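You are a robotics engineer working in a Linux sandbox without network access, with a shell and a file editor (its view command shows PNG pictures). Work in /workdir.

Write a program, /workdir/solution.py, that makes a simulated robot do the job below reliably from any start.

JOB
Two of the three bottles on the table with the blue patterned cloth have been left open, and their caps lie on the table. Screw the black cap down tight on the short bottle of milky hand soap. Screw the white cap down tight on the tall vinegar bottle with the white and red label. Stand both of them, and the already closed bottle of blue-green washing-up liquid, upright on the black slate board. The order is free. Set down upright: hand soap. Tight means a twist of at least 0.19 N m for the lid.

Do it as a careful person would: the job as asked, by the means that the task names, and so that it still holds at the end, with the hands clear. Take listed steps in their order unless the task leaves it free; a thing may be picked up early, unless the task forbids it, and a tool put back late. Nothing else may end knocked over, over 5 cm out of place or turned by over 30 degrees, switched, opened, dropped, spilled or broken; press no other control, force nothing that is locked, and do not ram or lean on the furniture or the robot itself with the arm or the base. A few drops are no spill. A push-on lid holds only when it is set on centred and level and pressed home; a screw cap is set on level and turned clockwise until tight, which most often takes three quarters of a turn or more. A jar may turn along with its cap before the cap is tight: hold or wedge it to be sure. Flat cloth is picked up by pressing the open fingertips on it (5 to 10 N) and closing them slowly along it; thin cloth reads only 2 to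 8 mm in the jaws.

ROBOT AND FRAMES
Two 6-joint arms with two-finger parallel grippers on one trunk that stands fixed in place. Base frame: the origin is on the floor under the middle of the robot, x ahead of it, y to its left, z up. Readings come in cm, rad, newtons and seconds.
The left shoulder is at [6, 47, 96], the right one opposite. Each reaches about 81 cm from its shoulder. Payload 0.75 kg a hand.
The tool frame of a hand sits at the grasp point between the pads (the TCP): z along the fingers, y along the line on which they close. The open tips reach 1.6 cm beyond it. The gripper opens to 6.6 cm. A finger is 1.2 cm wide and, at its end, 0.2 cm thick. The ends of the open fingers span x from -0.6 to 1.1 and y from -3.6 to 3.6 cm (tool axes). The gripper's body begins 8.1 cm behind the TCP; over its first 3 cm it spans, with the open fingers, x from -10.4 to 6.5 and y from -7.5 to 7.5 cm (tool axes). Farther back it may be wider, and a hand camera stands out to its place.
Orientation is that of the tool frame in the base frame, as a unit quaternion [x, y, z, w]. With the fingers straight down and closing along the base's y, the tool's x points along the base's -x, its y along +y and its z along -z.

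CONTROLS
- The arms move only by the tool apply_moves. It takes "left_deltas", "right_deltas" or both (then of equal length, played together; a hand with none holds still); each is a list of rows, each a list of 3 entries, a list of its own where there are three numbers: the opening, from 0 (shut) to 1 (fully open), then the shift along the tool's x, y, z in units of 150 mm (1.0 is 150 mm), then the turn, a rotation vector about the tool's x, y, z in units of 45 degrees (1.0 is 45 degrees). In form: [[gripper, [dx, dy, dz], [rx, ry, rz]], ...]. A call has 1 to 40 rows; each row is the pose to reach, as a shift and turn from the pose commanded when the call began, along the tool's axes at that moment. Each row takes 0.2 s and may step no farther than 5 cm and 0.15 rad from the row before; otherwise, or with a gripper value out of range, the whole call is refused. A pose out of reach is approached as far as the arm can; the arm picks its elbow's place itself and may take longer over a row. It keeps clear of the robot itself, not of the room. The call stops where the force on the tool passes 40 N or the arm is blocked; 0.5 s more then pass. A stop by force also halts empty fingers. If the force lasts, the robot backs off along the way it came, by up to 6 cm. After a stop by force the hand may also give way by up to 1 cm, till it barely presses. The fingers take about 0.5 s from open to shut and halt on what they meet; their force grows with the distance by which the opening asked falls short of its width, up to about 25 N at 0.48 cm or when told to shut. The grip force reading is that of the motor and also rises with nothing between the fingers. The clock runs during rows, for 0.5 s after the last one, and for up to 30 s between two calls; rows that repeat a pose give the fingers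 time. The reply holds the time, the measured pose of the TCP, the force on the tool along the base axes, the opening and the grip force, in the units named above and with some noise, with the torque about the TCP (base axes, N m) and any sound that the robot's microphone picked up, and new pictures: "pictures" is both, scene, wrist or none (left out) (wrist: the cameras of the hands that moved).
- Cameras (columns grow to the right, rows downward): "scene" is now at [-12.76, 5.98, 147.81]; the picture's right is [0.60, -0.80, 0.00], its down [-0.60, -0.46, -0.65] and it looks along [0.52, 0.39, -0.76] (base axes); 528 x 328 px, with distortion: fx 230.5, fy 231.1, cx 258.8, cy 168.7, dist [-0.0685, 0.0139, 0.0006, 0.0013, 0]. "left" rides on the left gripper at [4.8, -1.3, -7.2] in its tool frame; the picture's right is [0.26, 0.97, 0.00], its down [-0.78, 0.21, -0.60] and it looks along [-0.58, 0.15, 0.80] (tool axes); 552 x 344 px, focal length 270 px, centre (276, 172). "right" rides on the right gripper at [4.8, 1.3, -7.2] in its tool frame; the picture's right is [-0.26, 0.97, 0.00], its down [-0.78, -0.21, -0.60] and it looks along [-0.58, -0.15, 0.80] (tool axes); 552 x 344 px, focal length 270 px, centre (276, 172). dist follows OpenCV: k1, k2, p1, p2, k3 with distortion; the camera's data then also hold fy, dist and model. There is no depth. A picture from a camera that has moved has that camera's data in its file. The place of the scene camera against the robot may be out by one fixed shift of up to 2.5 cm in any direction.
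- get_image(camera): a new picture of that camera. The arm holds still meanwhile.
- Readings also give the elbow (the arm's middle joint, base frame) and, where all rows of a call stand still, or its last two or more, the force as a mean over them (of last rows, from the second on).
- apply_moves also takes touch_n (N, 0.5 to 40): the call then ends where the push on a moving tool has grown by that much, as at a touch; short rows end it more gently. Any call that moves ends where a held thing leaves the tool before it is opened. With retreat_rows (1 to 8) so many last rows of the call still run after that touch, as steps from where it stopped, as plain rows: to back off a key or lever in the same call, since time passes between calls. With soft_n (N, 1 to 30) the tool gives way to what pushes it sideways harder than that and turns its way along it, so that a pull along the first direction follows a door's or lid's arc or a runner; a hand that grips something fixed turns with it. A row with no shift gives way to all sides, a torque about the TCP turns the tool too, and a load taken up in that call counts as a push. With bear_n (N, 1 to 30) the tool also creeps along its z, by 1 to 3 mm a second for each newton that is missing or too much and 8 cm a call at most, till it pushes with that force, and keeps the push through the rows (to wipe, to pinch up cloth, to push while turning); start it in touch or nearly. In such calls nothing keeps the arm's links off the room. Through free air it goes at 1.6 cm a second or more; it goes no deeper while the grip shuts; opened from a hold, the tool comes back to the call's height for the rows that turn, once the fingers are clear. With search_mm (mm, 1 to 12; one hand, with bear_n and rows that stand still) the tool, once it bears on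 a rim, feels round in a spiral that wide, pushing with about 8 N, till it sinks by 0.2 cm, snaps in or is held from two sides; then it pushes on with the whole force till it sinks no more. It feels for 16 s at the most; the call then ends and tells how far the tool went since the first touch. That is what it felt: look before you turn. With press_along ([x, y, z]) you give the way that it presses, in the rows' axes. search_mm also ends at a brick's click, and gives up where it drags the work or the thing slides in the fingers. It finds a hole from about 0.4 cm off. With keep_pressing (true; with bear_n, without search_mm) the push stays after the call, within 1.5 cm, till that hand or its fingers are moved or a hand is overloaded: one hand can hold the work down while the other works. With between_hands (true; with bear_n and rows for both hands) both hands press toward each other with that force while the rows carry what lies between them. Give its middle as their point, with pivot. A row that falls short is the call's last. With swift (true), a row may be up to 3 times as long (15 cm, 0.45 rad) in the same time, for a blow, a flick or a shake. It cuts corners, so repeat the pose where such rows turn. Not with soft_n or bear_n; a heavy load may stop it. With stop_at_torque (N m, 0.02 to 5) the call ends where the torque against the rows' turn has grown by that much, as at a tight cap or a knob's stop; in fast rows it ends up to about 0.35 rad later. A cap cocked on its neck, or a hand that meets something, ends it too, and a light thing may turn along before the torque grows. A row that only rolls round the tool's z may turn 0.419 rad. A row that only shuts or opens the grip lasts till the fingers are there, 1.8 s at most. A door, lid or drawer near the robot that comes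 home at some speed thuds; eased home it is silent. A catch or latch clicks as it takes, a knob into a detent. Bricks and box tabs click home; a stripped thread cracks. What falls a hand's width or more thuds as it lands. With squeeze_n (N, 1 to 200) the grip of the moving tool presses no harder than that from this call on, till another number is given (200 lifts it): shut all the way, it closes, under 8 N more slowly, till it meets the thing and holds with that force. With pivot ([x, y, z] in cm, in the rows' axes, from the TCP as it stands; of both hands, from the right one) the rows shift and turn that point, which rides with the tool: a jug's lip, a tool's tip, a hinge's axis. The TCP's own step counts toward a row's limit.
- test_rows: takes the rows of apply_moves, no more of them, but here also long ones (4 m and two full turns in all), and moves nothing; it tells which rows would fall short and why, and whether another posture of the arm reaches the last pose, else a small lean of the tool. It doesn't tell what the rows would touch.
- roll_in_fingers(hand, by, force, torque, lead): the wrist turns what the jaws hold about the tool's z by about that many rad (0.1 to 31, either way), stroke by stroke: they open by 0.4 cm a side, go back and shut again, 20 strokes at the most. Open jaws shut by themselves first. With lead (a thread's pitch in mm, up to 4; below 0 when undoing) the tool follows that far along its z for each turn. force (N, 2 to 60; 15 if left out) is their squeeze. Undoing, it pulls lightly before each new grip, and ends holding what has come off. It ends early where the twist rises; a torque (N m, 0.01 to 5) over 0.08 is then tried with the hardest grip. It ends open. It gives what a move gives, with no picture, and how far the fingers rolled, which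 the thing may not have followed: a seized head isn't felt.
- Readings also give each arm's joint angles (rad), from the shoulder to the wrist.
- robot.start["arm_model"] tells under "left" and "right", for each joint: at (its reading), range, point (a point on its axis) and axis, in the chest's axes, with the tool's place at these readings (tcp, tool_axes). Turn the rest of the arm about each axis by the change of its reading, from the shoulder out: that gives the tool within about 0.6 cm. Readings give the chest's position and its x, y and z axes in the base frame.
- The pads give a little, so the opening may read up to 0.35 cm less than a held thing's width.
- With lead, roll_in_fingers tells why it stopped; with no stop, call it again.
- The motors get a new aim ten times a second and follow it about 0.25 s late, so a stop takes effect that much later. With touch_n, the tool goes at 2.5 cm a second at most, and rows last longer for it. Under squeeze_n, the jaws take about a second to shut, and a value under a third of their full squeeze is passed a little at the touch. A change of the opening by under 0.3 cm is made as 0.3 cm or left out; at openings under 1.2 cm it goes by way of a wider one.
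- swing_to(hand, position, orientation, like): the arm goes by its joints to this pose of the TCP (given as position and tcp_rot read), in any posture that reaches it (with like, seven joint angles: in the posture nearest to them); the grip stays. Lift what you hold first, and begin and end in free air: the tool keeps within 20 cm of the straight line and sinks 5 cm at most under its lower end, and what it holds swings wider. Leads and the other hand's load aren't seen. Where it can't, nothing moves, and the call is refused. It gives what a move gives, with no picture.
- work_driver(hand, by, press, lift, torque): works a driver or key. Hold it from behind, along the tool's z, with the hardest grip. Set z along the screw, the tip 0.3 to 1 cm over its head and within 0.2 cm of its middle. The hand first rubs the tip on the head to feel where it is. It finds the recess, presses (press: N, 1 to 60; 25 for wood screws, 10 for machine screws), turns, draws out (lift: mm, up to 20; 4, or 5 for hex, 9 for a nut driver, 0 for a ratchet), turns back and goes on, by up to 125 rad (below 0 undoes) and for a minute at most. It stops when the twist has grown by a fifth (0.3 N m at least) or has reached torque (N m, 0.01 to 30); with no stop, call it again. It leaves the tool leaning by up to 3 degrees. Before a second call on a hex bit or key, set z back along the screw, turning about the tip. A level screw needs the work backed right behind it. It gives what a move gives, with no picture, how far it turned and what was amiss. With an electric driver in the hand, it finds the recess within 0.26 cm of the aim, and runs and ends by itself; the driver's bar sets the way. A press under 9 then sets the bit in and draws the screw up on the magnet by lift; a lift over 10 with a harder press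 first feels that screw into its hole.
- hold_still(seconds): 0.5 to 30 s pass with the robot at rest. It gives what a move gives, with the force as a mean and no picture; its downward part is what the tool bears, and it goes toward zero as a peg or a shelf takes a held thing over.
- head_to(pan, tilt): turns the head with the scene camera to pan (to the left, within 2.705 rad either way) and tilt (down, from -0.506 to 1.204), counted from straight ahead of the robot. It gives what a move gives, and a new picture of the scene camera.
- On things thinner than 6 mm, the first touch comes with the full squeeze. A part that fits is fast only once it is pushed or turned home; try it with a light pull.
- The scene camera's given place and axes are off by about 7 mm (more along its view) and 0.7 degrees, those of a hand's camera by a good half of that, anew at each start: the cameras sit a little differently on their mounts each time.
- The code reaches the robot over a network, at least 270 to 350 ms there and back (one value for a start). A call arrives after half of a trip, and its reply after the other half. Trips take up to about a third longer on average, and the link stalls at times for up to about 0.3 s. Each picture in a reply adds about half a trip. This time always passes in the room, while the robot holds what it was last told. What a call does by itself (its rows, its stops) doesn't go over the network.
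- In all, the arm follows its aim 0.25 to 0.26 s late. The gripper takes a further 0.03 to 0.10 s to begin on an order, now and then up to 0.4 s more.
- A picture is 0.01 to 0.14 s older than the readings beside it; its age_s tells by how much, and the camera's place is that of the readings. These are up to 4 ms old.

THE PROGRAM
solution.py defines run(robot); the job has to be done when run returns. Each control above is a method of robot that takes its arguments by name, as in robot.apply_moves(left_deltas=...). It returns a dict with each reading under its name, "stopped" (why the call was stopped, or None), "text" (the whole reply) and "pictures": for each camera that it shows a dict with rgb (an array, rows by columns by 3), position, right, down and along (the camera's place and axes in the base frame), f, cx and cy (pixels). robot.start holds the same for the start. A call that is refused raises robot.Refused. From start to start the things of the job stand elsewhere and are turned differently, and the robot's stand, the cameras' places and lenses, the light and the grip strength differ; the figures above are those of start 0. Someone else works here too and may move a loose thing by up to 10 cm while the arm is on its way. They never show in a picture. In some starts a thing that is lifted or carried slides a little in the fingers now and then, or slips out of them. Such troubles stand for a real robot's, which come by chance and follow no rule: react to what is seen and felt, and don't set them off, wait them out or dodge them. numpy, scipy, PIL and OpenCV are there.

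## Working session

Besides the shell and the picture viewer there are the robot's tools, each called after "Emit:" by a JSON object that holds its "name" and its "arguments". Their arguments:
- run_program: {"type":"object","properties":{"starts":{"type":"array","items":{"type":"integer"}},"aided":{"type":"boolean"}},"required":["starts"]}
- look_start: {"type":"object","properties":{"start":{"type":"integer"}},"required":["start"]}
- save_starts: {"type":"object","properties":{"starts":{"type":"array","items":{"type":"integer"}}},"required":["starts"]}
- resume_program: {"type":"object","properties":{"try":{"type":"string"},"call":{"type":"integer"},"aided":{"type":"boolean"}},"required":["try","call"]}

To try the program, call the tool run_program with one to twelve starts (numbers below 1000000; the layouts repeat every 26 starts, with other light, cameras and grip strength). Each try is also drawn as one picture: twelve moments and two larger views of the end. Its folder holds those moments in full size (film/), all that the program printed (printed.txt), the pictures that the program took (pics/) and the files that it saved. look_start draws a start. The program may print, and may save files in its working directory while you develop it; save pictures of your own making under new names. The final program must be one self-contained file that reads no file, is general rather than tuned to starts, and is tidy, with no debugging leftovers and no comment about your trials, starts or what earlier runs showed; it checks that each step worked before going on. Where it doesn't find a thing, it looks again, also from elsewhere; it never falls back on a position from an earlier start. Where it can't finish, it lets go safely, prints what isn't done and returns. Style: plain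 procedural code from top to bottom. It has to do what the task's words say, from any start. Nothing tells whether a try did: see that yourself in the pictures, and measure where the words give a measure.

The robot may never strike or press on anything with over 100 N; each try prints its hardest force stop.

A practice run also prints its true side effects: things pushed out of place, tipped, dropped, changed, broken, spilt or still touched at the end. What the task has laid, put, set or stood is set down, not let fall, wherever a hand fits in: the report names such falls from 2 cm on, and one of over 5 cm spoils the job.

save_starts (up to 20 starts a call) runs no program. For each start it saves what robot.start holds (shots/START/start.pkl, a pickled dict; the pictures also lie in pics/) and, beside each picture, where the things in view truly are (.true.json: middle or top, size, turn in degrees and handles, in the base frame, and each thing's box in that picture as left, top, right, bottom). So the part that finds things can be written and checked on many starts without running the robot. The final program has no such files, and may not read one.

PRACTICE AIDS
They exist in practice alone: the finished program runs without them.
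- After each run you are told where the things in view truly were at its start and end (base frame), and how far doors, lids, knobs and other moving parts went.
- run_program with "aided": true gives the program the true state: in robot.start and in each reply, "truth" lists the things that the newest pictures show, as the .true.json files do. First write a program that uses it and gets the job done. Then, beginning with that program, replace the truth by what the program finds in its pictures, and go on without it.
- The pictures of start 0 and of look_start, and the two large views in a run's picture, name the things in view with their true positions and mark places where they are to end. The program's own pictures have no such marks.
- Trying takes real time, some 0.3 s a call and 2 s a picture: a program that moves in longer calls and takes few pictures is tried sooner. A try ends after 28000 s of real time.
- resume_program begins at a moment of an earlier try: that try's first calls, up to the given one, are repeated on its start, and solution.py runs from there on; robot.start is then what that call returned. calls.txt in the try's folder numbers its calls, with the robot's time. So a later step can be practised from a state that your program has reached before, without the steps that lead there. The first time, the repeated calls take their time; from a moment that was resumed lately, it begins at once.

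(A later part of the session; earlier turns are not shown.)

```bash
cd /workdir/dev; cat p5_plan.py
```

```text
# ---------------------------------------------------------------- planning

# Each thing as stacked cylinders (radius, top) and, for bottles, the heights that matter.
SHAPES = {
    "washing-up liquid": [(3.8, 13.0), (2.7, 15.0), (1.5, 20.1)],
    "hand soap": [(3.2, 10.5), (2.4, 12.2), (1.5, 16.2)],
    "vinegar": [(2.5, 18.5), (1.5, 27.2)],
    "black cap": [(1.5, 1.6)],
    "white cap": [(1.5, 1.6)],
}
NECK_GRIP = {"washing-up liquid": 18.3, "hand soap": 14.3, "vinegar": 22.8}
BODY_GRIP = {"hand soap": 7.5, "vinegar": 14.0}
MOUTH = {"washing-up liquid": 19.6, "hand soap": 15.8, "vinegar": 26.8}
CAP_OF = {"hand soap": "black cap", "vinegar": "white cap"}
CAP_GRIP = 1.85
HOLD_PITCH = 0.42
STROKE = 2.8
# The task's 0.19 N m, and what the wrist's friction adds to its reading.
TIGHT = 0.19 + 0.08
SURVEY_TARGETS = [(34, 0), (60, 0), (34, -15), (34, 15), (42, -8), (58, 8), (42, 8)]
SLATE = np.array([33.0, 13.0, 1.8])
TRUNK_FRONT, TRUNK_TOP, MAST_FRONT = 17.5, 84.0, -8.0
# The gripper as balls (x, y, z, radius) in the tool's axes; a finger's y counts from its inner face.
FINGER_BALLS = np.array([[0.2, 0.1, 1.0, 0.8], [0.2, 0.4, -0.5, 1.3], [0.1, 0.9, -2.2, 1.8],
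                         [1.2, 1.2, -4.0, 1.8], [-1.2, 1.2, -4.0, 1.8], [0, 1.4, -6.2, 2.2]])
HAND_BALLS = np.array([[0, y, -8.7, 2.9] for y in (-5.6, -2.8, 0, 2.8, 5.6)]
                      + [[5.2, -1.4, -7.7, 1.4], [-1, 0, -11.6, 3.2], [-5, 0, -12, 2.2],
                         [-8.7, 0, -11.6, 3.2], [0, 0, -15.5, 3.8], [0, 0, -20, 3.8]])
TRAVEL = np.array([50, 50, 35, 15, 15, 8])
SAFE = 3.0
MARGINS = (SAFE, 2.0, 1.2)
STAND_OFF = 8.0
YAWS = np.radians(np.arange(-150, 151, 10))


def grip_height(name):
    """Where a bottle is carried: by its neck, or by its cap where that covers the neck."""
    return MOUTH[name] - 0.4 if name == "hand soap" and name in state["capped"] else NECK_GRIP[name]


def radius_of(name):
    return SHAPES[name][0][0]


def balls(hand, q, gap):
    """Centres and radii of the balls that stand for the arm at each row of joint angles."""
    tcp, axes, elbow, wrist = forward(hand, q)
    finger = FINGER_BALLS + [0, gap / 2, 0, 0]
    tool = np.vstack([finger, finger * [1, -1, 1, 1], HAND_BALLS * [1, SIDE[hand], 1, 1]])
    centres = [tcp[:, None] + tool[:, :3] @ np.swapaxes(axes, 1, 2),
               np.linspace(elbow, wrist, 7, endpoint=False, axis=1),
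               np.linspace(elbow, arms[hand]["shoulder"], 4, axis=1)[:, 1:-1]]
    return np.concatenate(centres, 1), np.r_[tool[:, 3], [4.5], [3.2] * 6, [4.5] * 2]


def beyond(*gaps):
    return np.sqrt(sum(np.maximum(gap, 0) ** 2 for gap in gaps))


def on_slate(points):
    """Coordinates along the slate from its near end, and across it from its middle line."""
    centre, yaw = state["slate"]
    return (points[..., :2] - centre) @ turn(2, yaw)[:2, :2] + [SLATE[0] / 2, 0]


def slate_gaps(points):
    return np.moveaxis(np.abs(on_slate(points) - [SLATE[0] / 2, 0]) - SLATE[:2] / 2, -1, 0)


def free_distance(points, ignore=()):
    """How far points are from the table, the trunk, the chairs and the things."""
    x, y, z = np.moveaxis(points, -1, 0)
    height = z - state["table"]
    distances = [beyond(x - TRUNK_FRONT, z - TRUNK_TOP), beyond(x - MAST_FRONT, np.abs(y) - 18),
                 beyond(CLOTH_WIDTH / 2 + 5 - np.abs(y - state["middle"]), height - 12)]
    if "table" not in ignore:
        distances.append(height)
    if state["unsure"]:
        distances.append(beyond(23 - x, height - 27.5))
    if state["slate"]:
        distances.append(beyond(*slate_gaps(points), height - SLATE[2]))
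    for name, foot in things.items():
        if name not in ignore:
            aside = np.hypot(x - foot[0], y - foot[1])
            distances += [beyond(aside - radius, z - foot[2] - top) for radius, top in SHAPES[name]]
    return np.min(distances, axis=0)


def within_reach(hand, q):
    """Well inside the joints' ranges, neither stretched out nor with the wrist straight or folded."""
    arm = arms[hand]
    return (np.all((q > arm["low"] + 0.14) & (q < arm["high"] - 0.14), -1)
            & (q[..., 2] - arm["crank"] > 0.75) & (q[..., 4] > 0.33) & (q[..., 4] < 1.76))


def strain(hand, q):
    return 40 * np.maximum(1.05 - (q[..., 2] - arms[hand]["crank"]), 0) + 20 * np.maximum(0.55 - q[..., 4], 0)


def clearance(hand, q, ignore=(), gap=OPEN):
    """The arm's least distance from everything else, the other arm included."""
    centres, radii = balls(hand, q, gap)
    distances = free_distance(centres, ignore)
    if "other arm" not in ignore:
        other = OTHER[hand]
        others, sizes = balls(other, joints(other)[None], finger_gap(other))
        for centre, size in zip(others[0], sizes):
            distances = np.minimum(distances, np.linalg.norm(centres - centre, axis=-1) - size)
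    return (distances - radii).min(1)


def room(hand, q, ignore=(), gap=OPEN):
    """The clearance for joint angles of any shape, and -9 where they are out of reach."""
    result = np.full(q.shape[:-1], -9.0)
    good = within_reach(hand, q)
    if good.any():
        result[good] = clearance(hand, q[good], ignore, gap)
    return result


def crowding(distance):
    """The cost of coming so near to something; infinite where it is too near."""
    return np.where(distance > 0.7, 3 * np.maximum(3.5 - distance, 0) ** 2, np.inf)


def rest_pose(hand):
    return inverse(hand, [27, SIDE[hand] * 46, 113], tool_axes(0.0, 1.35))


def inward(hand, points):
    """The level direction from points toward the shoulder."""
    way = (arms[hand]["shoulder"] - points) * [1, 1, 0]
    return way / np.linalg.norm(way, axis=-1, keepdims=True)


def route(hand, goal, margin):
    """A free path of joint angles from where the arm is to the goal, or None."""
    ends, gap = np.array([joints(hand), goal]), finger_gap(hand)
    tips, axes = forward(hand, ends)[:2]
    vias = np.vstack([inverse(hand, tips + up * UP + back * inward(hand, tips) - out * axes[..., 2], axes)
                      for up in (0, 5, 11, 18, 27) for back in (0, 8, 18) for out in (0, 6)])
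    vias = np.vstack([vias, np.c_[vias[:, :3], vias.reshape(-1, 2, 6)[:, ::-1].reshape(-1, 6)[:, 3:]]])
    nodes = np.vstack([ends, rest_pose(hand), vias[room(hand, vias, gap=gap) > margin]])
    lengths = np.linalg.norm((nodes[:, None] - nodes) * TRAVEL, axis=-1) + 6
    at_ends, passed = clearance(hand, ends, gap=gap) - 0.3, set()
    for _ in range(600):
        before = csgraph.dijkstra(lengths, indices=0, return_predecessors=True)[1]
        if before[1] < 0:
            break
        chain = [1]
        while chain[0]:
            chain.insert(0, before[chain[0]])
        for a, b in set(zip(chain, chain[1:])) - passed:
            q = np.linspace(nodes[a], nodes[b], int(lengths[a, b] / 1.5))
            away = np.linalg.norm(forward(hand, q)[0][:, None] - tips, axis=-1)
            if np.all(clearance(hand, q, gap=gap) > np.minimum(margin, (at_ends + 0.15 * away).min(1))):
                passed.add((a, b))
            else:
                lengths[a, b] = 0
        if passed.issuperset(zip(chain, chain[1:])):
            return nodes[chain[1:]]
    return None


def viewpoints(hand, target):
    """Free postures in which the hand's camera looks at the target; steep ones for calibrating."""
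    yaw, pitch, roll, distance = state["random"].uniform(
        [-np.pi, 0.75 if state["calibrated"] else 0.95, -np.pi, 40], [np.pi, DOWN, np.pi, 56], (3000, 4)).T
    aim = tool_axes(yaw, pitch, roll)
    axes = aim @ turn(1, 0.25)
    q = inverse(hand, target - distance[:, None] * aim[..., 2] - axes @ arms[hand]["mount"][0], axes)
    q = q[within_reach(hand, q) & (strain(hand, q) < 5) & (np.abs(q[:, 3]) < 1.7)]
    return q[room(hand, q) > SAFE + 1]


def way_out(axes):
    """The line on which a hand leaves a bottle and comes at it: back, and a little up."""
    return 0.25 * UP - axes[..., 2]


def side_joints(hand, points, yaws, pitch, back=0.0):
    """Joint angles that reach for points from the side, with the hand's camera on top."""
    axes = tool_axes(yaws, pitch, np.pi)
    return inverse(hand, points + back * way_out(axes), axes)


def entry_cost(hand, points, yaws, pitch, ignore):
    """The cost of reaching in from the side, or of drawing back from there."""
    q = np.array([side_joints(hand, points, yaws, pitch, back) for back in (0, 3, 6, 8.5)])
    cost = crowding(room(hand, q, ("table", *ignore)).min(0)) + strain(hand, q).max(0)
    return np.where(np.abs(np.diff(q, axis=0)).max((0, -1)) < 0.7, cost, np.inf)


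def can_come_at(hand, name, height, yaw, pitch):
    goal = side_joints(hand, things[name] + height * UP, yaw, pitch, STAND_OFF)
    return route(hand, goal, MARGINS[-1]) is not None


def floor_at(points):
    return state["table"] + SLATE[2] * (beyond(*slate_gaps(points)) == 0)


def carry_height(points):
    """The foot's height on the way: just over the cloth, and just over the slate near that."""
    return state["table"] + 2.2 + SLATE[2] * np.clip((11 - beyond(*slate_gaps(points))) / 5, 0, 1)


def standing_room(name, feet, ignore=()):
    """The gap between a thing on each foot and the other things."""
    gaps = [feet[..., 0] - TRUNK_FRONT, CLOTH_WIDTH / 2 - 6 - np.abs(feet[..., 1] - state["middle"])]
    gaps += [np.linalg.norm((feet - foot)[..., :2], axis=-1) - radius_of(other)
             for other, foot in things.items() if other not in (name, *ignore)]
    return np.min(gaps, axis=0) - radius_of(name)


def plan_carry(hand, name, pitch, feet, wish):
    """The cheapest low way for a bottle over a grid of feet, to an end whose cost is wish.

    Returns the cost and the way as rows of x, y and the hand's yaw."""
    lifted = np.dstack([feet[..., :2], carry_height(feet) + grip_height(name)])[:, :, None]
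    q = side_joints(hand, lifted, YAWS, pitch)
    cost = (crowding(room(hand, q, ("table", name), 3.0)) + strain(hand, q)
            + crowding(standing_room(name, feet))[..., None])
    free = np.isfinite(cost)
    nodes, q, cost = np.argwhere(free), q[free], cost[free]
    places, yaws = feet[nodes[:, 0], nodes[:, 1]], YAWS[nodes[:, 2]]
    starts = np.nonzero(np.linalg.norm((places - things[name])[:, :2], axis=1) < 0.1)[0]
    entry = entry_cost(hand, things[name] + grip_height(name) * UP, yaws[starts], pitch, [name])
    if not np.isfinite(entry).any():
        return np.inf, None
    a, b = spatial.cKDTree(nodes).query_pairs(1.8, output_type="ndarray").T
    lengths = np.linalg.norm(nodes[a] - nodes[b], axis=1) * (0.4 + 0.08 * (cost[a] + cost[b]))
    lengths[np.abs(q[a] - q[b]).max(1) > 0.7] = np.inf
    count = len(nodes)
    graph = sparse.coo_matrix((np.r_[lengths, entry + 1], (np.r_[a, starts], np.r_[b, [count] * len(starts)])),
                              (count + 1, count + 1))
    total, before = csgraph.dijkstra(graph, False, count, True)
    total = total[:-1] + wish[nodes[:, 0], nodes[:, 1]]
    ends = np.isfinite(total)
    total[ends] += entry_cost(hand, places[ends] + grip_height(name) * UP, yaws[ends], pitch, [name])
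    if not np.isfinite(total).any():
        return np.inf, None
    chain = [total.argmin()]
    while before[chain[0]] != count:
        chain.insert(0, before[chain[0]])
    return total.min(), np.c_[places[chain, :2], yaws[chain]]


def feet_around(name):
    """A grid of places to stand on that runs through the thing's own."""
    x, y = things[name][:2]
    x, y = np.meshgrid(np.arange(21 + (x - 21) % 1.5, 84, 1.5),
                       np.arange(-33 + (y - state["middle"] + 33) % 1.5, 33, 1.5) + state["middle"])
    return np.dstack([x, y, floor_at(np.dstack([x, y]))])


def plan_move(name, wish_for):
    """The best hand, pitch and way to bring a bottle to a place of the wished kind, or None."""
    feet = feet_around(name)
    wish = wish_for(name, feet)
    plans = [(*plan_carry(hand, name, pitch, feet, wish), hand, pitch)
             for hand in HANDS for pitch in (0.3, 0.65)]
    for cost, way, hand, pitch in sorted(plans, key=lambda plan: plan[0]):
        if way is not None and can_come_at(hand, name, grip_height(name), way[0, 2], pitch):
            return {"cost": cost, "way": way, "hand": hand, "pitch": pitch}
    return None


def slate_margin(name, feet):
    return -slate_gaps(feet).max(0) - radius_of(name)


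def is_placed(name):
    return name in things and slate_margin(name, things[name]) > -0.3


def slate_cost(name, feet, ignore=()):
    """The cost of standing so near to the slate's edges and to the other things."""
    margin = slate_margin(name, feet)
    return crowding(margin + 0.7) + 150 * (margin < 0.6) + crowding(standing_room(name, feet, ignore))


def slate_places(name, feet):
    """Inside the slate's edges, and far enough out to leave room for the bottles to come."""
    later = [other for other in NECK_GRIP if other != name and not is_placed(other)]
    along, across = np.moveaxis(on_slate(feet), -1, 0)
    spare = (along - radius_of(name) - 2 * sum(map(radius_of, later))) / (len(later) + 1)
    cost = slate_cost(name, feet) + 14 * len(later) * np.maximum(3.2 - spare, 0) ** 2 + 0.3 * across ** 2
    for other in later:
        own = slate_cost(other, feet, [name])
        free = np.isfinite(own)
        gaps = np.linalg.norm(feet[:, :, None] - feet[free], axis=-1) - radius_of(name) - radius_of(other)
        cost += np.where(along[free] < along[..., None], own[free] + crowding(gaps), np.inf).min(-1, initial=250)
    return cost


def cloth_places(name, feet):
    """Open places on the cloth."""
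    return (crowding(beyond(*slate_gaps(feet)) - radius_of(name))
            + crowding(standing_room(name, feet) / 2.5) + 0.5 * np.abs(feet[..., 1]))


def top_joints(hand, point, roll):
    """Joint angles with the fingers straight down at a point and the wrist rolled so."""
    q = inverse(hand, point, tool_axes(0.0, DOWN) + np.zeros(np.shape(point)[:-1] + (3, 3)))
    q = np.array(np.broadcast_arrays(*np.moveaxis(q[..., :5], -1, 0), roll))
    return np.moveaxis(q, 0, -1)


def plan_pick(hand, cap):
    """The cost of taking a cap from above, and the best roll of the wrist for it."""
    rolls = np.linspace(-2.8, 2.8, 29)
    q = np.array([top_joints(hand, things[cap] + (CAP_GRIP + up) * UP, rolls) for up in (0, 4, 8)])
    cost = (crowding(room(hand, q, ("table", "other arm", cap), 5.0).min(0)) + strain(hand, q).max(0)
            + 0.3 * np.abs(rolls))
    cost = np.nan_to_num(cost, nan=np.inf, posinf=np.inf)
    return cost.min(), rolls[cost.argmin()]


def plan_hold(hand, name, feet):
    """For each foot: the cost of holding the bottle by its body, and the best yaw for it."""
    cost = entry_cost(hand, feet[..., None, :] + BODY_GRIP[name] * UP, YAWS, HOLD_PITCH,
                      [name, "other arm"])
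    return cost.min(-1), YAWS[cost.argmin(-1)]


def work_cost(hand, name, foot):
    """The cost of capping a bottle on this foot with this hand while the other holds it."""
    q = np.array([top_joints(hand, foot + (MOUTH[name] + up) * UP, np.linspace(-2.8, 2.8, 15))
                  for up in (0.5, 3.5)])
    cost = crowding(room(hand, q, (name, "other arm"), 4.5).min()) + strain(hand, q).max()
    if not np.isfinite(cost):
        return np.inf
    stood, things[name] = things[name], foot
    cost += plan_hold(OTHER[hand], name, foot)[0]
    if name not in state["capped"]:
        cost += plan_pick(hand, CAP_OF[name])[0]
    things[name] = stood
    return cost


def work_places(name, feet):
    """Places on the cloth where one hand can hold the bottle and the other can cap it."""
    cost = crowding(beyond(*slate_gaps(feet)) - radius_of(name)) + crowding(standing_room(name, feet))
    reach = np.array([np.linalg.norm((feet - arms[hand]["shoulder"])[..., :2], axis=-1) for hand in HANDS])
    cost[(reach.min(0) > 54) | (reach.max(0) > 76)] = np.inf
    for i, j in np.argwhere(np.isfinite(cost)):
        cost[i, j] += work_cost(HANDS[reach[:, i, j].argmin()], name, feet[i, j])
    return cost
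```

```bash
cd /workdir/dev; cat p6_act.py devhook.py
```

```text
# ---------------------------------------------------------------- looking

def take_view(hand):
    """A picture from the hand's camera, with the other arm masked out."""
    stand(hand, pictures="wrist")
    view, other = new_view(state["reply"], hand), OTHER[hand]
    centres, radii = balls(other, joints(other)[None], finger_gap(other))
    depths = (centres[0] - view["t"]) @ view["R"][:, 2]
    for pixel, depth, radius in zip(project(view, centres[0]), depths, radii):
        if depth > radius + 2 and not arms[other]["load"]:
            cv2.circle(view["mask"], pixel.astype(int).tolist(), int(view["lens"][0, 0] * radius / depth), 0, -1)
    return view


def go(hand, goal):
    """Move on a free way, the slower the narrower that is."""
    for margin, step in zip(MARGINS, (3.5, 2.0, 1.2)):
        path = route(hand, goal, margin)
        if path is not None:
            return follow(hand, path, step)
    raise RuntimeError(f"the {hand} arm has no free way")


def rest(hand):
    if np.abs(joints(hand) - rest_pose(hand)).max() > 0.08:
        go(hand, rest_pose(hand))


def rest_both():
    """Park both arms, first one that has a free way."""
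    first = "right" if route("left", rest_pose("left"), SAFE) is None else "left"
    rest(first)
    rest(OTHER[first])


def rise(hand):
    """Lift the hand over the top of all bottles, wherever they may stand."""
    tcp, axes = tool_pose(hand)
    path = [joints(hand)]
    for _ in range(20):
        centres, radii = balls(hand, path[-1][None], OPEN)
        if (centres[0, :, 2] - radii).min() > state["table"] + 30:
            break
        tcp = tcp + 2 * UP + 0.4 * inward(hand, tcp)
        q = inverse(hand, tcp, axes)
        smooth = within_reach(hand, q) and np.abs(q - path[-1]).max() < 0.3
        path.append(q if smooth else path[-1] - [0, 0.04, 0, 0, 0, 0])
    if len(path) > 1:
        follow(hand, path[1:], 2.0)


def survey(hand, targets):
    """Views of the targets from postures that differ as much as they can."""
    chosen = [joints(hand)]
    for target in targets:
        q = viewpoints(hand, target)
        if len(q):
            apart = np.linalg.norm((q[:, None] - chosen) * [2, 2, 2, 1, 1.5, 0.5], axis=-1).min(1)
            chosen.append(q[apart.argmax()])
    views = []
    for q in sorted(chosen[1:], key=lambda q: q[5]):
        go(hand, q)
        views.append(take_view(hand))
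    rest(hand)
    return views


def look_around(targets):
    """Survey with both hands, keeping them over all that may stand on the table."""
    state["unsure"] = True
    rest_both()
    views = survey("left", targets) + survey("right", targets)
    state["unsure"] = False
    return views


def locate_cloth():
    for hand in HANDS:
        follow(hand, rest_pose(hand))
    for pan, tilt in ((0.0, 0.9), (0.2, 0.8), (-0.2, 1.0)):
        middle = find_cloth(new_view(call("head_to", pan=pan, tilt=tilt), "scene"))
        if middle is not None:
            state["middle"] = middle
            return
    raise RuntimeError("the blue cloth is not to be seen")


def locate_things():
    """Find the slate, the bottles and the loose caps; the first time, also calibrate the arms."""
    targets = [foot + SHAPES[name][-1][1] / 2 * UP for name, foot in things.items()]
    targets += [np.array([x, state["middle"] + y, TABLE]) for x, y in SURVEY_TARGETS]
    views = look_around(targets[:len(SURVEY_TARGETS)])
    if not state["calibrated"]:
        state["calibrated"] = calibrate(views)
        note('calibrated', state["calibrated"], state['middle'], state['table'])
        if not state["calibrated"]:
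            raise RuntimeError("the cloth's pattern is too faint to go by")
    slate = find_slate(views)
    if slate is None:
        raise RuntimeError("the slate is not to be seen")
    state["slate"] = slate
    in_use = [CAP_OF.get(name) for name in state["capped"]] + [arms[hand]["load"] for hand in HANDS]
    names = [name for name in LOOKS if name not in in_use]
    for k, name in enumerate(names):
        foot, score = find_thing(name, views, names[:k])
        note('found', name, foot, score, slate_margin(name, foot))
        if score < (0.15 if name in MOUTH else 0.25):
            raise RuntimeError(f"the {name} is not to be seen")
        things[name] = foot
    if "black cap" in names and "white cap" in names:
        things["black cap"], things["white cap"] = sorted(
            (things["black cap"], things["white cap"]), key=lambda foot: brightness(foot, views))
        note('caps', [(k, things[k], brightness(things[k], views)) for k in ("black cap", "white cap")])


def confirm(name, hand):
    """Look from near by that a thing stands where it is thought to; returns the place that is seen."""
    view, place, parts, slack = take_view(hand), things[name], looks_of(name), 0.6
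    if parts[1:] and not in_sight(view, place + MOUTH[name] * UP):
        # Without its top, a bottle's distance from the camera is hard to tell.
        parts, slack = parts[:1], 2.7
    x, y, _ = place - view["t"]
    near = place * [1, 1, 0] + grid((0, 0), (slack, 0.6), 0.3) @ turn(2, np.arctan2(y, x)).T
    foot, score = best_foot(parts, [view], near)
    rival = best_foot(parts, [view], vacant(grid(place, (10.5, 10.5), 0.3), set(things) - {name}))
    note('confirm', name, foot - place, score, len(parts), rival[0] - place, rival[1])
    if score > max(0.2 if name in MOUTH else 0.6, 0.7 * rival[1]):
        return foot
    # A doubt is settled when a survey has since found the thing in the same place.
    if name in state["doubted"] and np.linalg.norm(place - state["doubted"][name]) < 0.8:
        return place
    state["doubted"][name] = place
    raise RuntimeError(f"the {name} is not where it was")


# ---------------------------------------------------------------- handling bottles

def shut_on(hand, name, least, most):
    gap = set_grip(hand, 0, 3)
    note('gripped', name, gap, tool_pose(hand)[0] - things.get(name, 0))
    if not least < gap < most:
        raise RuntimeError(f"the {hand} hand has no proper hold of the {name}")
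    arms[hand]["load"] = name


def let_go(hand, opening):
    arms[hand]["load"] = None
    set_grip(hand, opening, 2)


def reach_in(hand, name, height, yaw, pitch, short=0.0):
    """Come at a bottle from the side with open fingers, and look at it again on the way."""
    axes = tool_axes(yaw, pitch, np.pi)
    arms[hand]["grip"] = 1.0
    go(hand, side_joints(hand, things[name] + height * UP, yaw, pitch, STAND_OFF))
    confirm(name, hand)
    slide(hand, things[name] + height * UP + 4.5 * way_out(axes), axes, tolerance=(0.4, 0.6))
    confirm(name, hand)
    slide(hand, things[name] + height * UP - short * axes[:, 2], axes, 1.0, (0.25, 0.3))


def draw_back(hand):
    let_go(hand, OPEN)
    tcp, axes = tool_pose(hand)
    slide(hand, tcp + STAND_OFF * way_out(axes), axes, 1.2)


def set_down(hand, rows):
    """Lower the bottle until it bears on what is under it."""
    stand(hand, rows, bear_n=3, press_along=(-UP @ tool_pose(hand)[1]).tolist())


def move_bottle(name, plan):
    hand, pitch, way = plan["hand"], plan["pitch"], plan["way"]
    note('move', name, hand, pitch, way[0], way[-1], plan['cost'])
    reach_in(hand, name, grip_height(name), way[0, 2], pitch)
    shut_on(hand, name, 1.7, 3.3)
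    way[0, :2] = things[name][:2]
    way[1:-1] = (way[:-2] + 2 * way[1:-1] + way[2:]) / 4
    path = side_joints(hand, np.c_[way[:, :2], carry_height(way) + grip_height(name)], way[:, 2], pitch)
    follow(hand, path[0], 0.7)
    settle(hand, path[0], (0.6, 0.6))
    for k in range(1, len(path), 7):
        follow(hand, path[k:k + 7], 1.5)
        note('carry', name, finger_gap(hand), tool_pose(hand)[0] - forward(hand, path[k:k + 7][-1])[0])
    foot = np.r_[way[-1, :2], floor_at(way[-1])]
    descend(hand, foot + grip_height(name) * UP, tool_axes(way[-1, 2], pitch, np.pi), (1.5, 0.8))
    set_down(hand, 8)
    note('down', name, tool_pose(hand)[0] - foot - grip_height(name) * UP, finger_gap(hand))
    things[name] = np.r_[tool_pose(hand)[0][:2], foot[2]]
    draw_back(hand)
    confirm(name, hand)


# ---------------------------------------------------------------- handling caps

def pick_cap(hand, cap):
    roll = plan_pick(hand, cap)[1]
    arms[hand]["grip"] = 5.0 / OPEN
    go(hand, top_joints(hand, things[cap] + (CAP_GRIP + 6) * UP, roll))
    things[cap] = confirm(cap, hand)
    point, axes = forward(hand, top_joints(hand, things[cap] + CAP_GRIP * UP, roll))[:2]
    descend(hand, point, axes, (3.0, 2.0, 1.3, 0.65, 0))
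    shut_on(hand, cap, 2.7, 3.1)
    del things[cap]
    slide(hand, point + 4 * UP, axes)


def put_cap_down(hand):
    """Lay the cap that a hand still holds on a free place."""
    cap = arms[hand]["load"]
    choices = []
    for foot in grid((31, state["middle"] + 14 * SIDE[hand]), (6, 12), 3.0) + state["table"] * UP:
        things[cap] = foot
        cost, roll = plan_pick(hand, cap)
        choices.append((cost + cloth_places(cap, foot), roll, foot))
    cost, roll, foot = min(choices, key=lambda choice: choice[0])
    del things[cap]
    point, axes = forward(hand, top_joints(hand, foot + CAP_GRIP * UP, roll))[:2]
    go(hand, top_joints(hand, point + 5 * UP, roll))
    descend(hand, point, axes, (2.5, 1.5, 0.7))
    stand(hand, 6, bear_n=3)
    let_go(hand, 5.0)
    things[cap] = foot
    slide(hand, point + 5 * UP, axes)


def above_neck(hand, name):
    """Joint angles from which the hand's camera sees the neck past the held cap."""
    point, roll = things[name] + (MOUTH[name] + CAP_GRIP + 3.2) * UP, STROKE * SIDE[hand]
    return top_joints(hand, point - 1.5 * forward(hand, top_joints(hand, point, roll))[1][:, 0], roll)


def set_cap_on(hand, name):
    """Hook the cap's lower edge over the neck and draw it across until it sinks. True if it did."""
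    rim, lean, view = find_held_cap(take_view(hand), hand)
    if not find_top(view, name):
        return False
    level = forward(hand, above_neck(hand, name))[1]
    low_side = 1 if lean > 0.05 else -1
    axes = level @ turn(1, lean - 0.16 * low_side)
    centred = things[name] + MOUTH[name] * UP - axes @ rim
    descend(hand, centred + (0.05 + 0.3 * low_side) * level[:, 0], axes, (3.0, 2.2, 1.5, 0.8))
    for rows, across in ((4, 0.6 if low_side > 0 else 0.4), (1, 0.35), (1, 0.35), (1, -0.3)):
        shares = np.r_[np.zeros(rows), np.linspace(0.2, 1, 5), np.ones(4)]
        shifts = np.outer(shares, -low_side * across * level[:, 0] @ axes)
        apply_rows(hand, shifts, 0 * shifts, bear_n=3)
        note('set', name, (tool_pose(hand)[0] - centred) @ level, lids(name))
        if centred[2] - tool_pose(hand)[0][2] > 0.6:
            return True
    slide(hand, tool_pose(hand)[0] + 2.5 * UP, axes, 0.7)
    return False


def twist(hand, angle, step, **options):
    """Roll the hand clockwise about the cap; True if nothing stopped it."""
    turns = np.outer(np.linspace(0, angle, int(abs(angle) / step) + 2)[1:], [0, 0, 1])
    return apply_rows(hand, 0 * turns, turns, **options)


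def stroke_left(hand):
    return STROKE + SIDE[hand] * joints(hand)[5]


def leave_cap(hand, name):
    let_go(hand, 4.6)
    follow(hand, top_joints(hand, things[name] + (MOUTH[name] + 3.6) * UP, joints(hand)[5]), 1.2)


def take_cap_on_neck(hand, name):
    """Roll back and take the cap on the bottle by its middle, for a new stroke."""
    if stroke_left(hand) < 2 * STROKE - 0.3:
        twist(hand, stroke_left(hand) - 2 * STROKE, 0.38)
    find_top(take_view(hand), name)
    note('cap on neck', name, lids(name))
    q = top_joints(hand, things[name] + (MOUTH[name] + 0.7) * UP, joints(hand)[5])
    descend(hand, *forward(hand, q)[:2], (2.1, 1.4, 0.7, 0))
    gap = set_grip(hand, 0, 3)
    note('regripped', name, gap)
    if gap < 0.6:
        state["capped"].remove(name)
        raise RuntimeError(f"the {CAP_OF[name]} has fallen off")
    return gap > 2.7


def tighten(hand):
    """Turn on in small steps through the seal to the thread's end. True if the twist stays high."""
    twists = []
    while len(twists) < 5:
        twist(hand, 0.1, 0.06)
        twists.append(state["reply"][hand + "_moment"][2])
        if twists[-1] > 0.5 or (len(twists) > 1 and max(twists[-2:]) < TIGHT):
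            break
    note('tighten', np.array(twists), finger_gap(hand))
    return np.mean(twists[-2:]) > TIGHT and finger_gap(hand) > 2.6


def screw_down(hand, name):
    """Turn the cap stroke by stroke until it is tight."""
    for _ in range(5):
        if take_cap_on_neck(hand, name):
            tight, before = False, stroke_left(hand)
            while not tight and stroke_left(hand) > 0.8:
                if twist(hand, stroke_left(hand) - 0.3, 0.14, bear_n=2, stop_at_torque=0.15):
                    break
                tight = tighten(hand)
            state["turned"][name] += before - stroke_left(hand)
            note('turned', name, state["turned"][name], tight, tool_pose(hand)[0] - things[name], lids(name))
            if tight and state["turned"][name] > 3.5:
                return leave_cap(hand, name)
            if tight:
                # So early a stop means that the cap is cocked: turn it back until it lies level.
                twist(hand, stroke_left(hand) - 2 * STROKE, 0.14)
                state["turned"][name] -= before - stroke_left(hand)
        leave_cap(hand, name)
    raise RuntimeError(f"the {CAP_OF[name]} does not come tight")


def cap_bottle(name, hand):
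    """Close a bottle with one hand while the other holds it."""
    holder = OTHER[hand]
    note('cap', name, hand)
    if name not in state["capped"]:
        pick_cap(hand, CAP_OF[name])
    go(hand, above_neck(hand, name))
    hold = BODY_GRIP[name], plan_hold(holder, name, things[name])[1], HOLD_PITCH
    in_the_way = not can_come_at(holder, name, *hold)
    if in_the_way:
        rest(hand)
    reach_in(holder, name, *hold, short=0.4)
    shut_on(holder, name, 2 * radius_of(name) - 0.8, 2 * radius_of(name) + 0.1)
    if in_the_way:
        go(hand, above_neck(hand, name))
    checkpoint('held', name=name, hand=hand)
    for _ in range(5):
        if name in state["capped"]:
            break
        follow(hand, above_neck(hand, name), 1.0)
        if set_cap_on(hand, name):
            state["capped"].add(name)
            state["turned"][name] = 0.0
    if name not in state["capped"]:
        raise RuntimeError(f"the {CAP_OF[name]} does not go on")
    leave_cap(hand, name)
    screw_down(hand, name)
    state["tight"].add(name)
    draw_back(holder)


# ---------------------------------------------------------------- the job

def undone():
    return ([f"the {name} is not capped tight" for name in CAP_OF if name not in state["tight"]]
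            + [f"the {name} does not stand on the slate" for name in NECK_GRIP if not is_placed(name)])


def advance(name):
    """Do the next step for one bottle; False if none can be done as things stand."""
    if name in state["tight"]:
        plan = plan_move(name, slate_places)
    else:
        cost, hand = min((work_cost(hand, name, things[name]), hand) for hand in HANDS)
        yaw = plan_hold(OTHER[hand], name, things[name])[1]
        if np.isfinite(cost) and not can_come_at(OTHER[hand], name, BODY_GRIP[name], yaw, HOLD_PITCH):
            return False
        plan = plan_move(name, work_places) if cost > 10 else None
        note('work cost', name, cost, plan and plan['cost'])
        if np.isfinite(cost) and (plan is None or cost < plan["cost"] + 5):
            cap_bottle(name, hand)
            return True
    if plan:
        move_bottle(name, plan)
    return plan is not None


def make_room(names):
    """Move a bottle out of a crowded place."""
    for name in state["random"].permutation(names):
        plan = plan_move(name, cloth_places)
        if plan and np.linalg.norm(plan["way"][-1, :2] - things[name][:2]) > 3:
            return move_bottle(name, plan)
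    raise RuntimeError("no bottle can be reached")


def work(order):
    """Look at how things stand and go on step by step, until a fresh look finds nothing left to do."""
    if not state["calibrated"]:
        locate_cloth()
    for _ in range(3):
        locate_things()
        if not undone():
            return
        for hand in HANDS:
            if arms[hand]["load"]:
                put_cap_down(hand)
        checkpoint('located')
        for _ in range(14):
            rest_both()
            names = [name for name in order if name not in state["tight"] or not is_placed(name)]
            if not names:
                break
            if not any(advance(name) for name in names):
                make_room(names)
            checkpoint('step')
    raise RuntimeError("the work does not get on")


def free_hands():
    """Set down a bottle that is held, let go of all but a loose cap, and lift the hands clear."""
    for hand in sorted(HANDS, key=lambda hand: tool_pose(hand)[1][2, 2]):
        if arms[hand]["load"] in NECK_GRIP:
            set_down(hand, 15)
        if tool_pose(hand)[1][2, 2] > -0.7 and tool_pose(hand)[0][2] < state["table"] + 31:
            draw_back(hand)
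        elif not arms[hand]["load"]:
            let_go(hand, 5.0)
        rise(hand)


def give_up():
    """Let go of everything and park the arms."""
    free_hands()
    for hand in HANDS:
        if arms[hand]["load"]:
            put_cap_down(hand)
    rest_both()


def run(robot):
    state.update(robot=robot, reply=robot.start, table=TABLE, middle=0.0, slate=None, unsure=True,
                 calibrated=False, capped={"washing-up liquid"}, tight={"washing-up liquid"}, turned={},
                 doubted={}, random=np.random.default_rng(0))
    for hand in HANDS:
        set_up_arm(hand, robot.start)
    order = ["washing-up liquid", "hand soap", "vinegar"]
    for attempt in range(ATTEMPTS):
        try:
            if attempt:
                free_hands()
            work(order)
            print("Done.")
            return
        except (RuntimeError, ValueError, robot.Refused) as trouble:
            print(f"Trouble: {trouble}.")
            note('trouble', everything())
            if attempt % 2:
                order.reverse()
    try:
        give_up()
    except (RuntimeError, ValueError, robot.Refused) as trouble:
        print(f"Trouble while letting go: {trouble}.")
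    print("Not done: " + "; ".join(undone() or ["the last look did not bear out the result"]) + ".")


# ======== development only
import pickle, traceback, time, os
np.set_printoptions(precision=2,suppress=True,linewidth=200)
SEEN={}; TR=[]; LOG=[]; BASE=[0]; REAL=([],[])
_call=call
def call(control,**a):
    t=time.time(); r=_call(control,**a); REAL[bool(r.get('pictures'))].append(time.time()-t)
    LOG.append((control,r,{k:v for k,v in a.items() if not k.endswith('deltas')}))
    if 'truth' in r:
        for t in r['truth']:
            if t['name']!='lid':
                o=SEEN.get(t['name'])
                if o is not None and np.hypot(*(np.array(t['centre'])-o)[:2])>1.5 and not any(arms[h]['load'] and t['name'].startswith(arms[h]['load'][:4]) for h in HANDS): print('   [%d] MOVED'%ncall(),t['name'],o,t['centre'])
                SEEN[t['name']]=t['centre']
        state['truth']=r['truth']; TR.append((ncall(),r.get('time_s'),r['truth']))
    if r.get('stopped'): print('   [%d] stopped:'%ncall(),r['stopped'][:150])
    for l in r['text'].split('\n'):
        if 'sound' in l or 'heard' in l or 'microphone' in l: print('   [%d]'%ncall(),l)
    return r
def ncall(): return BASE[0]+len(LOG)
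def fmt(a): return '%.2f'%a if isinstance(a,(float,np.floating)) else str(a)
def tr(name):
    key={'washing-up liquid':'washing-up','hand soap':'hand','vinegar':'vinegar'}.get(name)
    for t in state.get('truth',[]):
        if key and t['name'].startswith(key): return ' true %s tilt %s yaw %s'%(t['centre'],t['tilt'],t['yaw'])
    return ''
def lids(name):
    T=state.get('truth',[]); b=[t for t in T if t['name'].startswith(name[:4])]
    if not b: return ''
    b=b[0]; l=[t for t in T if t['name']=='lid']
    if not l: return ''
    l=min(l,key=lambda t:np.hypot(*(np.array(t['centre'][:2])-b['centre'][:2])))
    return 'lid %s t%s y%s'%(l['centre'],l['tilt'],l['yaw'])
def everything(): return '; '.join('%s %s t%s'%(t['name'][:5],t['centre'],t['tilt']) for t in state.get('truth',[]))
def note(*a): print('[%d %.0fs]'%(ncall(),state['reply']['time_s']),*[fmt(x) for x in a],tr(a[1]) if len(a)>1 and isinstance(a[1],str) else '')
VIEWS=[]
_take=take_view
def take_view(hand):
    v=_take(hand)
    VIEWS.append(dict(v,mask=v['mask'].copy(),call=ncall(),truth=state['reply'].get('truth'),things=dict(things),capped=set(state['capped']),slate=state['slate'],pose=tool_pose(hand),gap=finger_gap(hand),by='/'.join(f.name for f in traceback.extract_stack()[-3:-1])))
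    return v
def checkpoint(label,**k):
    print('== checkpoint',ncall(),label)
    pickle.dump(({a:b for a,b in state.items() if a not in('robot','reply')},arms,things,k),open('ckpt_%d.pkl'%ncall(),'wb'))
def restore(robot,run,n):
    s,a,t,k=pickle.load(open(f'/workdir/runs/{run}/ckpt_{n}.pkl','rb'))
    state.update(s); arms.update(a); things.update(t); state.update(robot=robot,reply=robot.start); BASE[0]=n
    return k
def dump():
    for c,r,a in LOG:
        for cam in HANDS: r.get('pictures',{}).pop(cam,None)
    pickle.dump([('start',state['robot'].start,{})]+LOG,open('log.pkl','wb'))
    pickle.dump((VIEWS,{a:b for a,b in state.items() if a!='robot'},arms),open('views.pkl','wb'))
_run=run
def main(robot): _run(robot)
def run(robot):
    t=time.time()
    try: main(robot)
    except Exception: traceback.print_exc()
    dump(); print('real',round(time.time()-t),[(len(x),round(sum(x))) for x in REAL])
```

```bash
cd /workdir; ls runs/032_start50 | head -30; grep -n "tighten\|turned\|set vinegar\|regripped" runs/032_start50/printed.txt; echo; for r in runs/027_* runs/028_* runs/032_*; do echo -n "$r: "; grep "^\[.*found" $r/printed.txt | tail -3 | awk '{printf "%s %s | ", $4, $NF}'; grep -c Trouble $r/printed.txt; done
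```

```text
calls.txt
ckpt_110.pkl
ckpt_128.pkl
ckpt_145.pkl
ckpt_162.pkl
ckpt_187.pkl
ckpt_205.pkl
ckpt_33.pkl
ckpt_52.pkl
ckpt_67.pkl
ckpt_85.pkl
film
film.png
log.pkl
pics
printed.txt
solution.py
views.pkl
49:[100 275s] regripped hand soap 2.83 
51:[106 291s] tighten [0.35 0.44 0.32 0.33 0.38] 2.76 
52:[106 291s] turned hand soap 4.99 True [ 0.34  0.18 16.05]  
87:[169 456s] set vinegar [0.43 0.08 0.82]  
91:[177 468s] regripped vinegar 2.81 
93:[183 482s] tighten [0.25 0.35 0.37 0.44 0.21] 2.79 
94:[183 482s] turned vinegar 5.29 True [-0.53  0.33 26.91]  

runs/027_start12: hand 3.02 | vinegar 1.05 | washing-up 2.53 | 0
runs/027_start13: hand 3.00 | vinegar 2.76 | washing-up 2.45 | 0
runs/027_start14: hand 3.14 | vinegar 2.10 | washing-up 2.08 | 0
runs/027_start15: hand 2.36 | vinegar 2.05 | washing-up 2.54 | 1
runs/027_start16: hand 2.65 | vinegar -16.03 | washing-up 1.53 | 4
runs/027_start17: hand 3.08 | vinegar 2.14 | washing-up 1.45 | 0
runs/027_start18: hand 2.49 | vinegar 2.45 | washing-up 1.69 | 0
runs/027_start19: hand 3.28 | vinegar 1.18 | washing-up 1.96 | 1
runs/027_start20: hand 3.18 | vinegar 0.27 | washing-up 2.07 | 0
runs/027_start21: hand 2.27 | vinegar 3.61 | washing-up 2.19 | 0
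runs/027_start22: hand 2.75 | vinegar 2.45 | washing-up 2.44 | 0
runs/027_start23: hand 1.76 | vinegar 2.25 | washing-up 1.24 | 0
runs/028_start26: hand 3.02 | vinegar 2.56 | washing-up 2.16 | 0
runs/028_start27: hand 2.43 | vinegar 2.03 | washing-up 2.33 | 0
runs/028_start28: hand 2.75 | vinegar 2.73 | washing-up 1.54 | 0
runs/028_start29: hand 3.29 | vinegar 2.68 | washing-up 2.52 | 0
runs/028_start30: hand 3.20 | vinegar 3.62 | washing-up 0.66 | 0
runs/028_start31: hand 2.54 | vinegar 1.47 | washing-up 2.69 | 0
runs/028_start32: hand 2.34 | vinegar 1.90 | washing-up 1.37 | 0
runs/028_start33: hand 1.88 | vinegar 0.50 | washing-up 2.69 | 0
runs/028_start34: hand 2.09 | vinegar 2.98 | washing-up 2.16 | 0
runs/028_start35: hand 2.74 | vinegar 2.87 | washing-up 1.74 | 0
runs/028_start36: hand 1.29 | vinegar 0.77 | washing-up 1.01 | 1
runs/028_start37: hand 3.09 | vinegar 1.12 | washing-up 2.52 | 0
runs/032_start38: hand 3.24 | vinegar 1.41 | washing-up 1.20 | 0
runs/032_start39: hand 2.61 | vinegar 0.63 | washing-up 2.60 | 2
runs/032_start40: hand 3.17 | vinegar 2.07 | washing-up 1.49 | 1
runs/032_start41: hand 3.10 | vinegar 1.44 | washing-up 2.54 | 0
runs/032_start42: hand 3.12 | vinegar 2.94 | washing-up 2.55 | 0
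runs/032_start43: hand 1.66 | vinegar 2.37 | washing-up 1.15 | 0
runs/032_start44: hand 2.28 | vinegar 2.47 | washing-up 1.52 | 0
runs/032_start45: hand 1.93 | vinegar 1.33 | washing-up 2.25 | 0
runs/032_start46: hand 1.39 | vinegar 0.08 | washing-up 2.59 | 0
runs/032_start47: hand 2.53 | vinegar 3.46 | washing-up 2.38 | 0
runs/032_start50: hand 3.28 | vinegar 3.14 | washing-up 1.94 | 0
runs/032_start51: hand 2.46 | vinegar 1.72 | washing-up 2.68 | 0
```

```bash
cd /workdir; cat dev/t_edge.py; cat dev/x_down.py
```

```text
exec(open("/workdir/dev/offl.py").read())
def note(*a): pass
def refine(views,slate,width,scale):
    u=np.linspace(-0.9,0.9,16)[:,None]; half=SLATE[:2]/2
    pts=np.vstack([np.c_[u,0*u+s] for s in(-1,1)]+[np.c_[0*u+s,u][::2] for s in(-1,1)])*half
    nrm=np.vstack([np.c_[0*u,0*u+s] for s in(-1,1)]+[np.c_[0*u+s,0*u][::2] for s in(-1,1)])
    T=np.array([[x,y,a] for x in np.arange(-1,1.01,.1) for y in np.arange(-1.2,1.21,.1) for a in np.radians(np.arange(-3,3.1,.5))])
    R=turn(2,slate[1]+T[:,2])[:,:2,:2].swapaxes(1,2); z=np.full((len(T),len(pts),1),state['table']+SLATE[2])
    P=[np.dstack([(slate[0]+T[:,:2])[:,None]+(pts+s*width*nrm)@R,z]) for s in(-1,1)]
    S=0
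    for v in views:
        a,b=colours_at(v,P[0]),colours_at(v,P[1])
        S=S+np.nansum(np.tanh(np.linalg.norm(a-b,axis=-1)/scale),1)
    b=T[S.argmax()]; return slate[0]+b[:2],slate[1]+b[2]
E=[]
for run in sorted(os.path.basename(p) for p in glob.glob('/workdir/runs/0[23][278]_*') if os.path.basename(p)[:3] in('027','028','032'))[int(sys.argv[1])::2]:
    s=int(run.split('start')[1]); s=s if s<40 else s-26
    V=loadv(run); T=json.load(open(f'/workdir/shots/{s}/pics/000_scene.true.json'))['things']
    c=[t for t in T if t['name'].startswith('slate')][0]; n=[i for i,v in enumerate(V) if v['things']][0]
    g=np.mean([V[n]['things'][k][:2]-[t for t in T if t['name'].startswith(KEY[k])][0]['centre'][:2] for k in('hand soap','vinegar')],0)
    s0=V[n]['slate']; row=[]
    for sl in [s0]+[refine(V[:n],s0,w,k) for w,k in((0.15,0.6),(0.25,0.6),(0.15,1.5))]:
        row.append(np.r_[sl[0]-c['centre'][:2]-g,(np.degrees(sl[1])-c['yaw']+90)%180-90])
    E.append(row); print(run,*row,flush=True)
print('mean',*np.mean(E,0)); print('std ',*np.std(E,0))


def main(robot):
    restore(robot,'028_start36',31); BASE[0]=37
    h='left'; arms[h]['grip']=0.0
    def show(label):
        r=state['reply']; take_view(h)
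        for r in (r,state['reply']): print(label,tool_pose(h)[0],finger_gap(h),r[h+'_wrist_force'],[(t['name'][:4],t['centre'],t['tilt'],t['yaw']) for t in r.get('truth',[]) if t['name'].startswith('wash') or (t['name']=='lid' and t['centre'][2]>80)])
    show('start')
    p,ax=tool_pose(h); slide(h,p+3.2*UP,ax,0.7); show('lifted')
```

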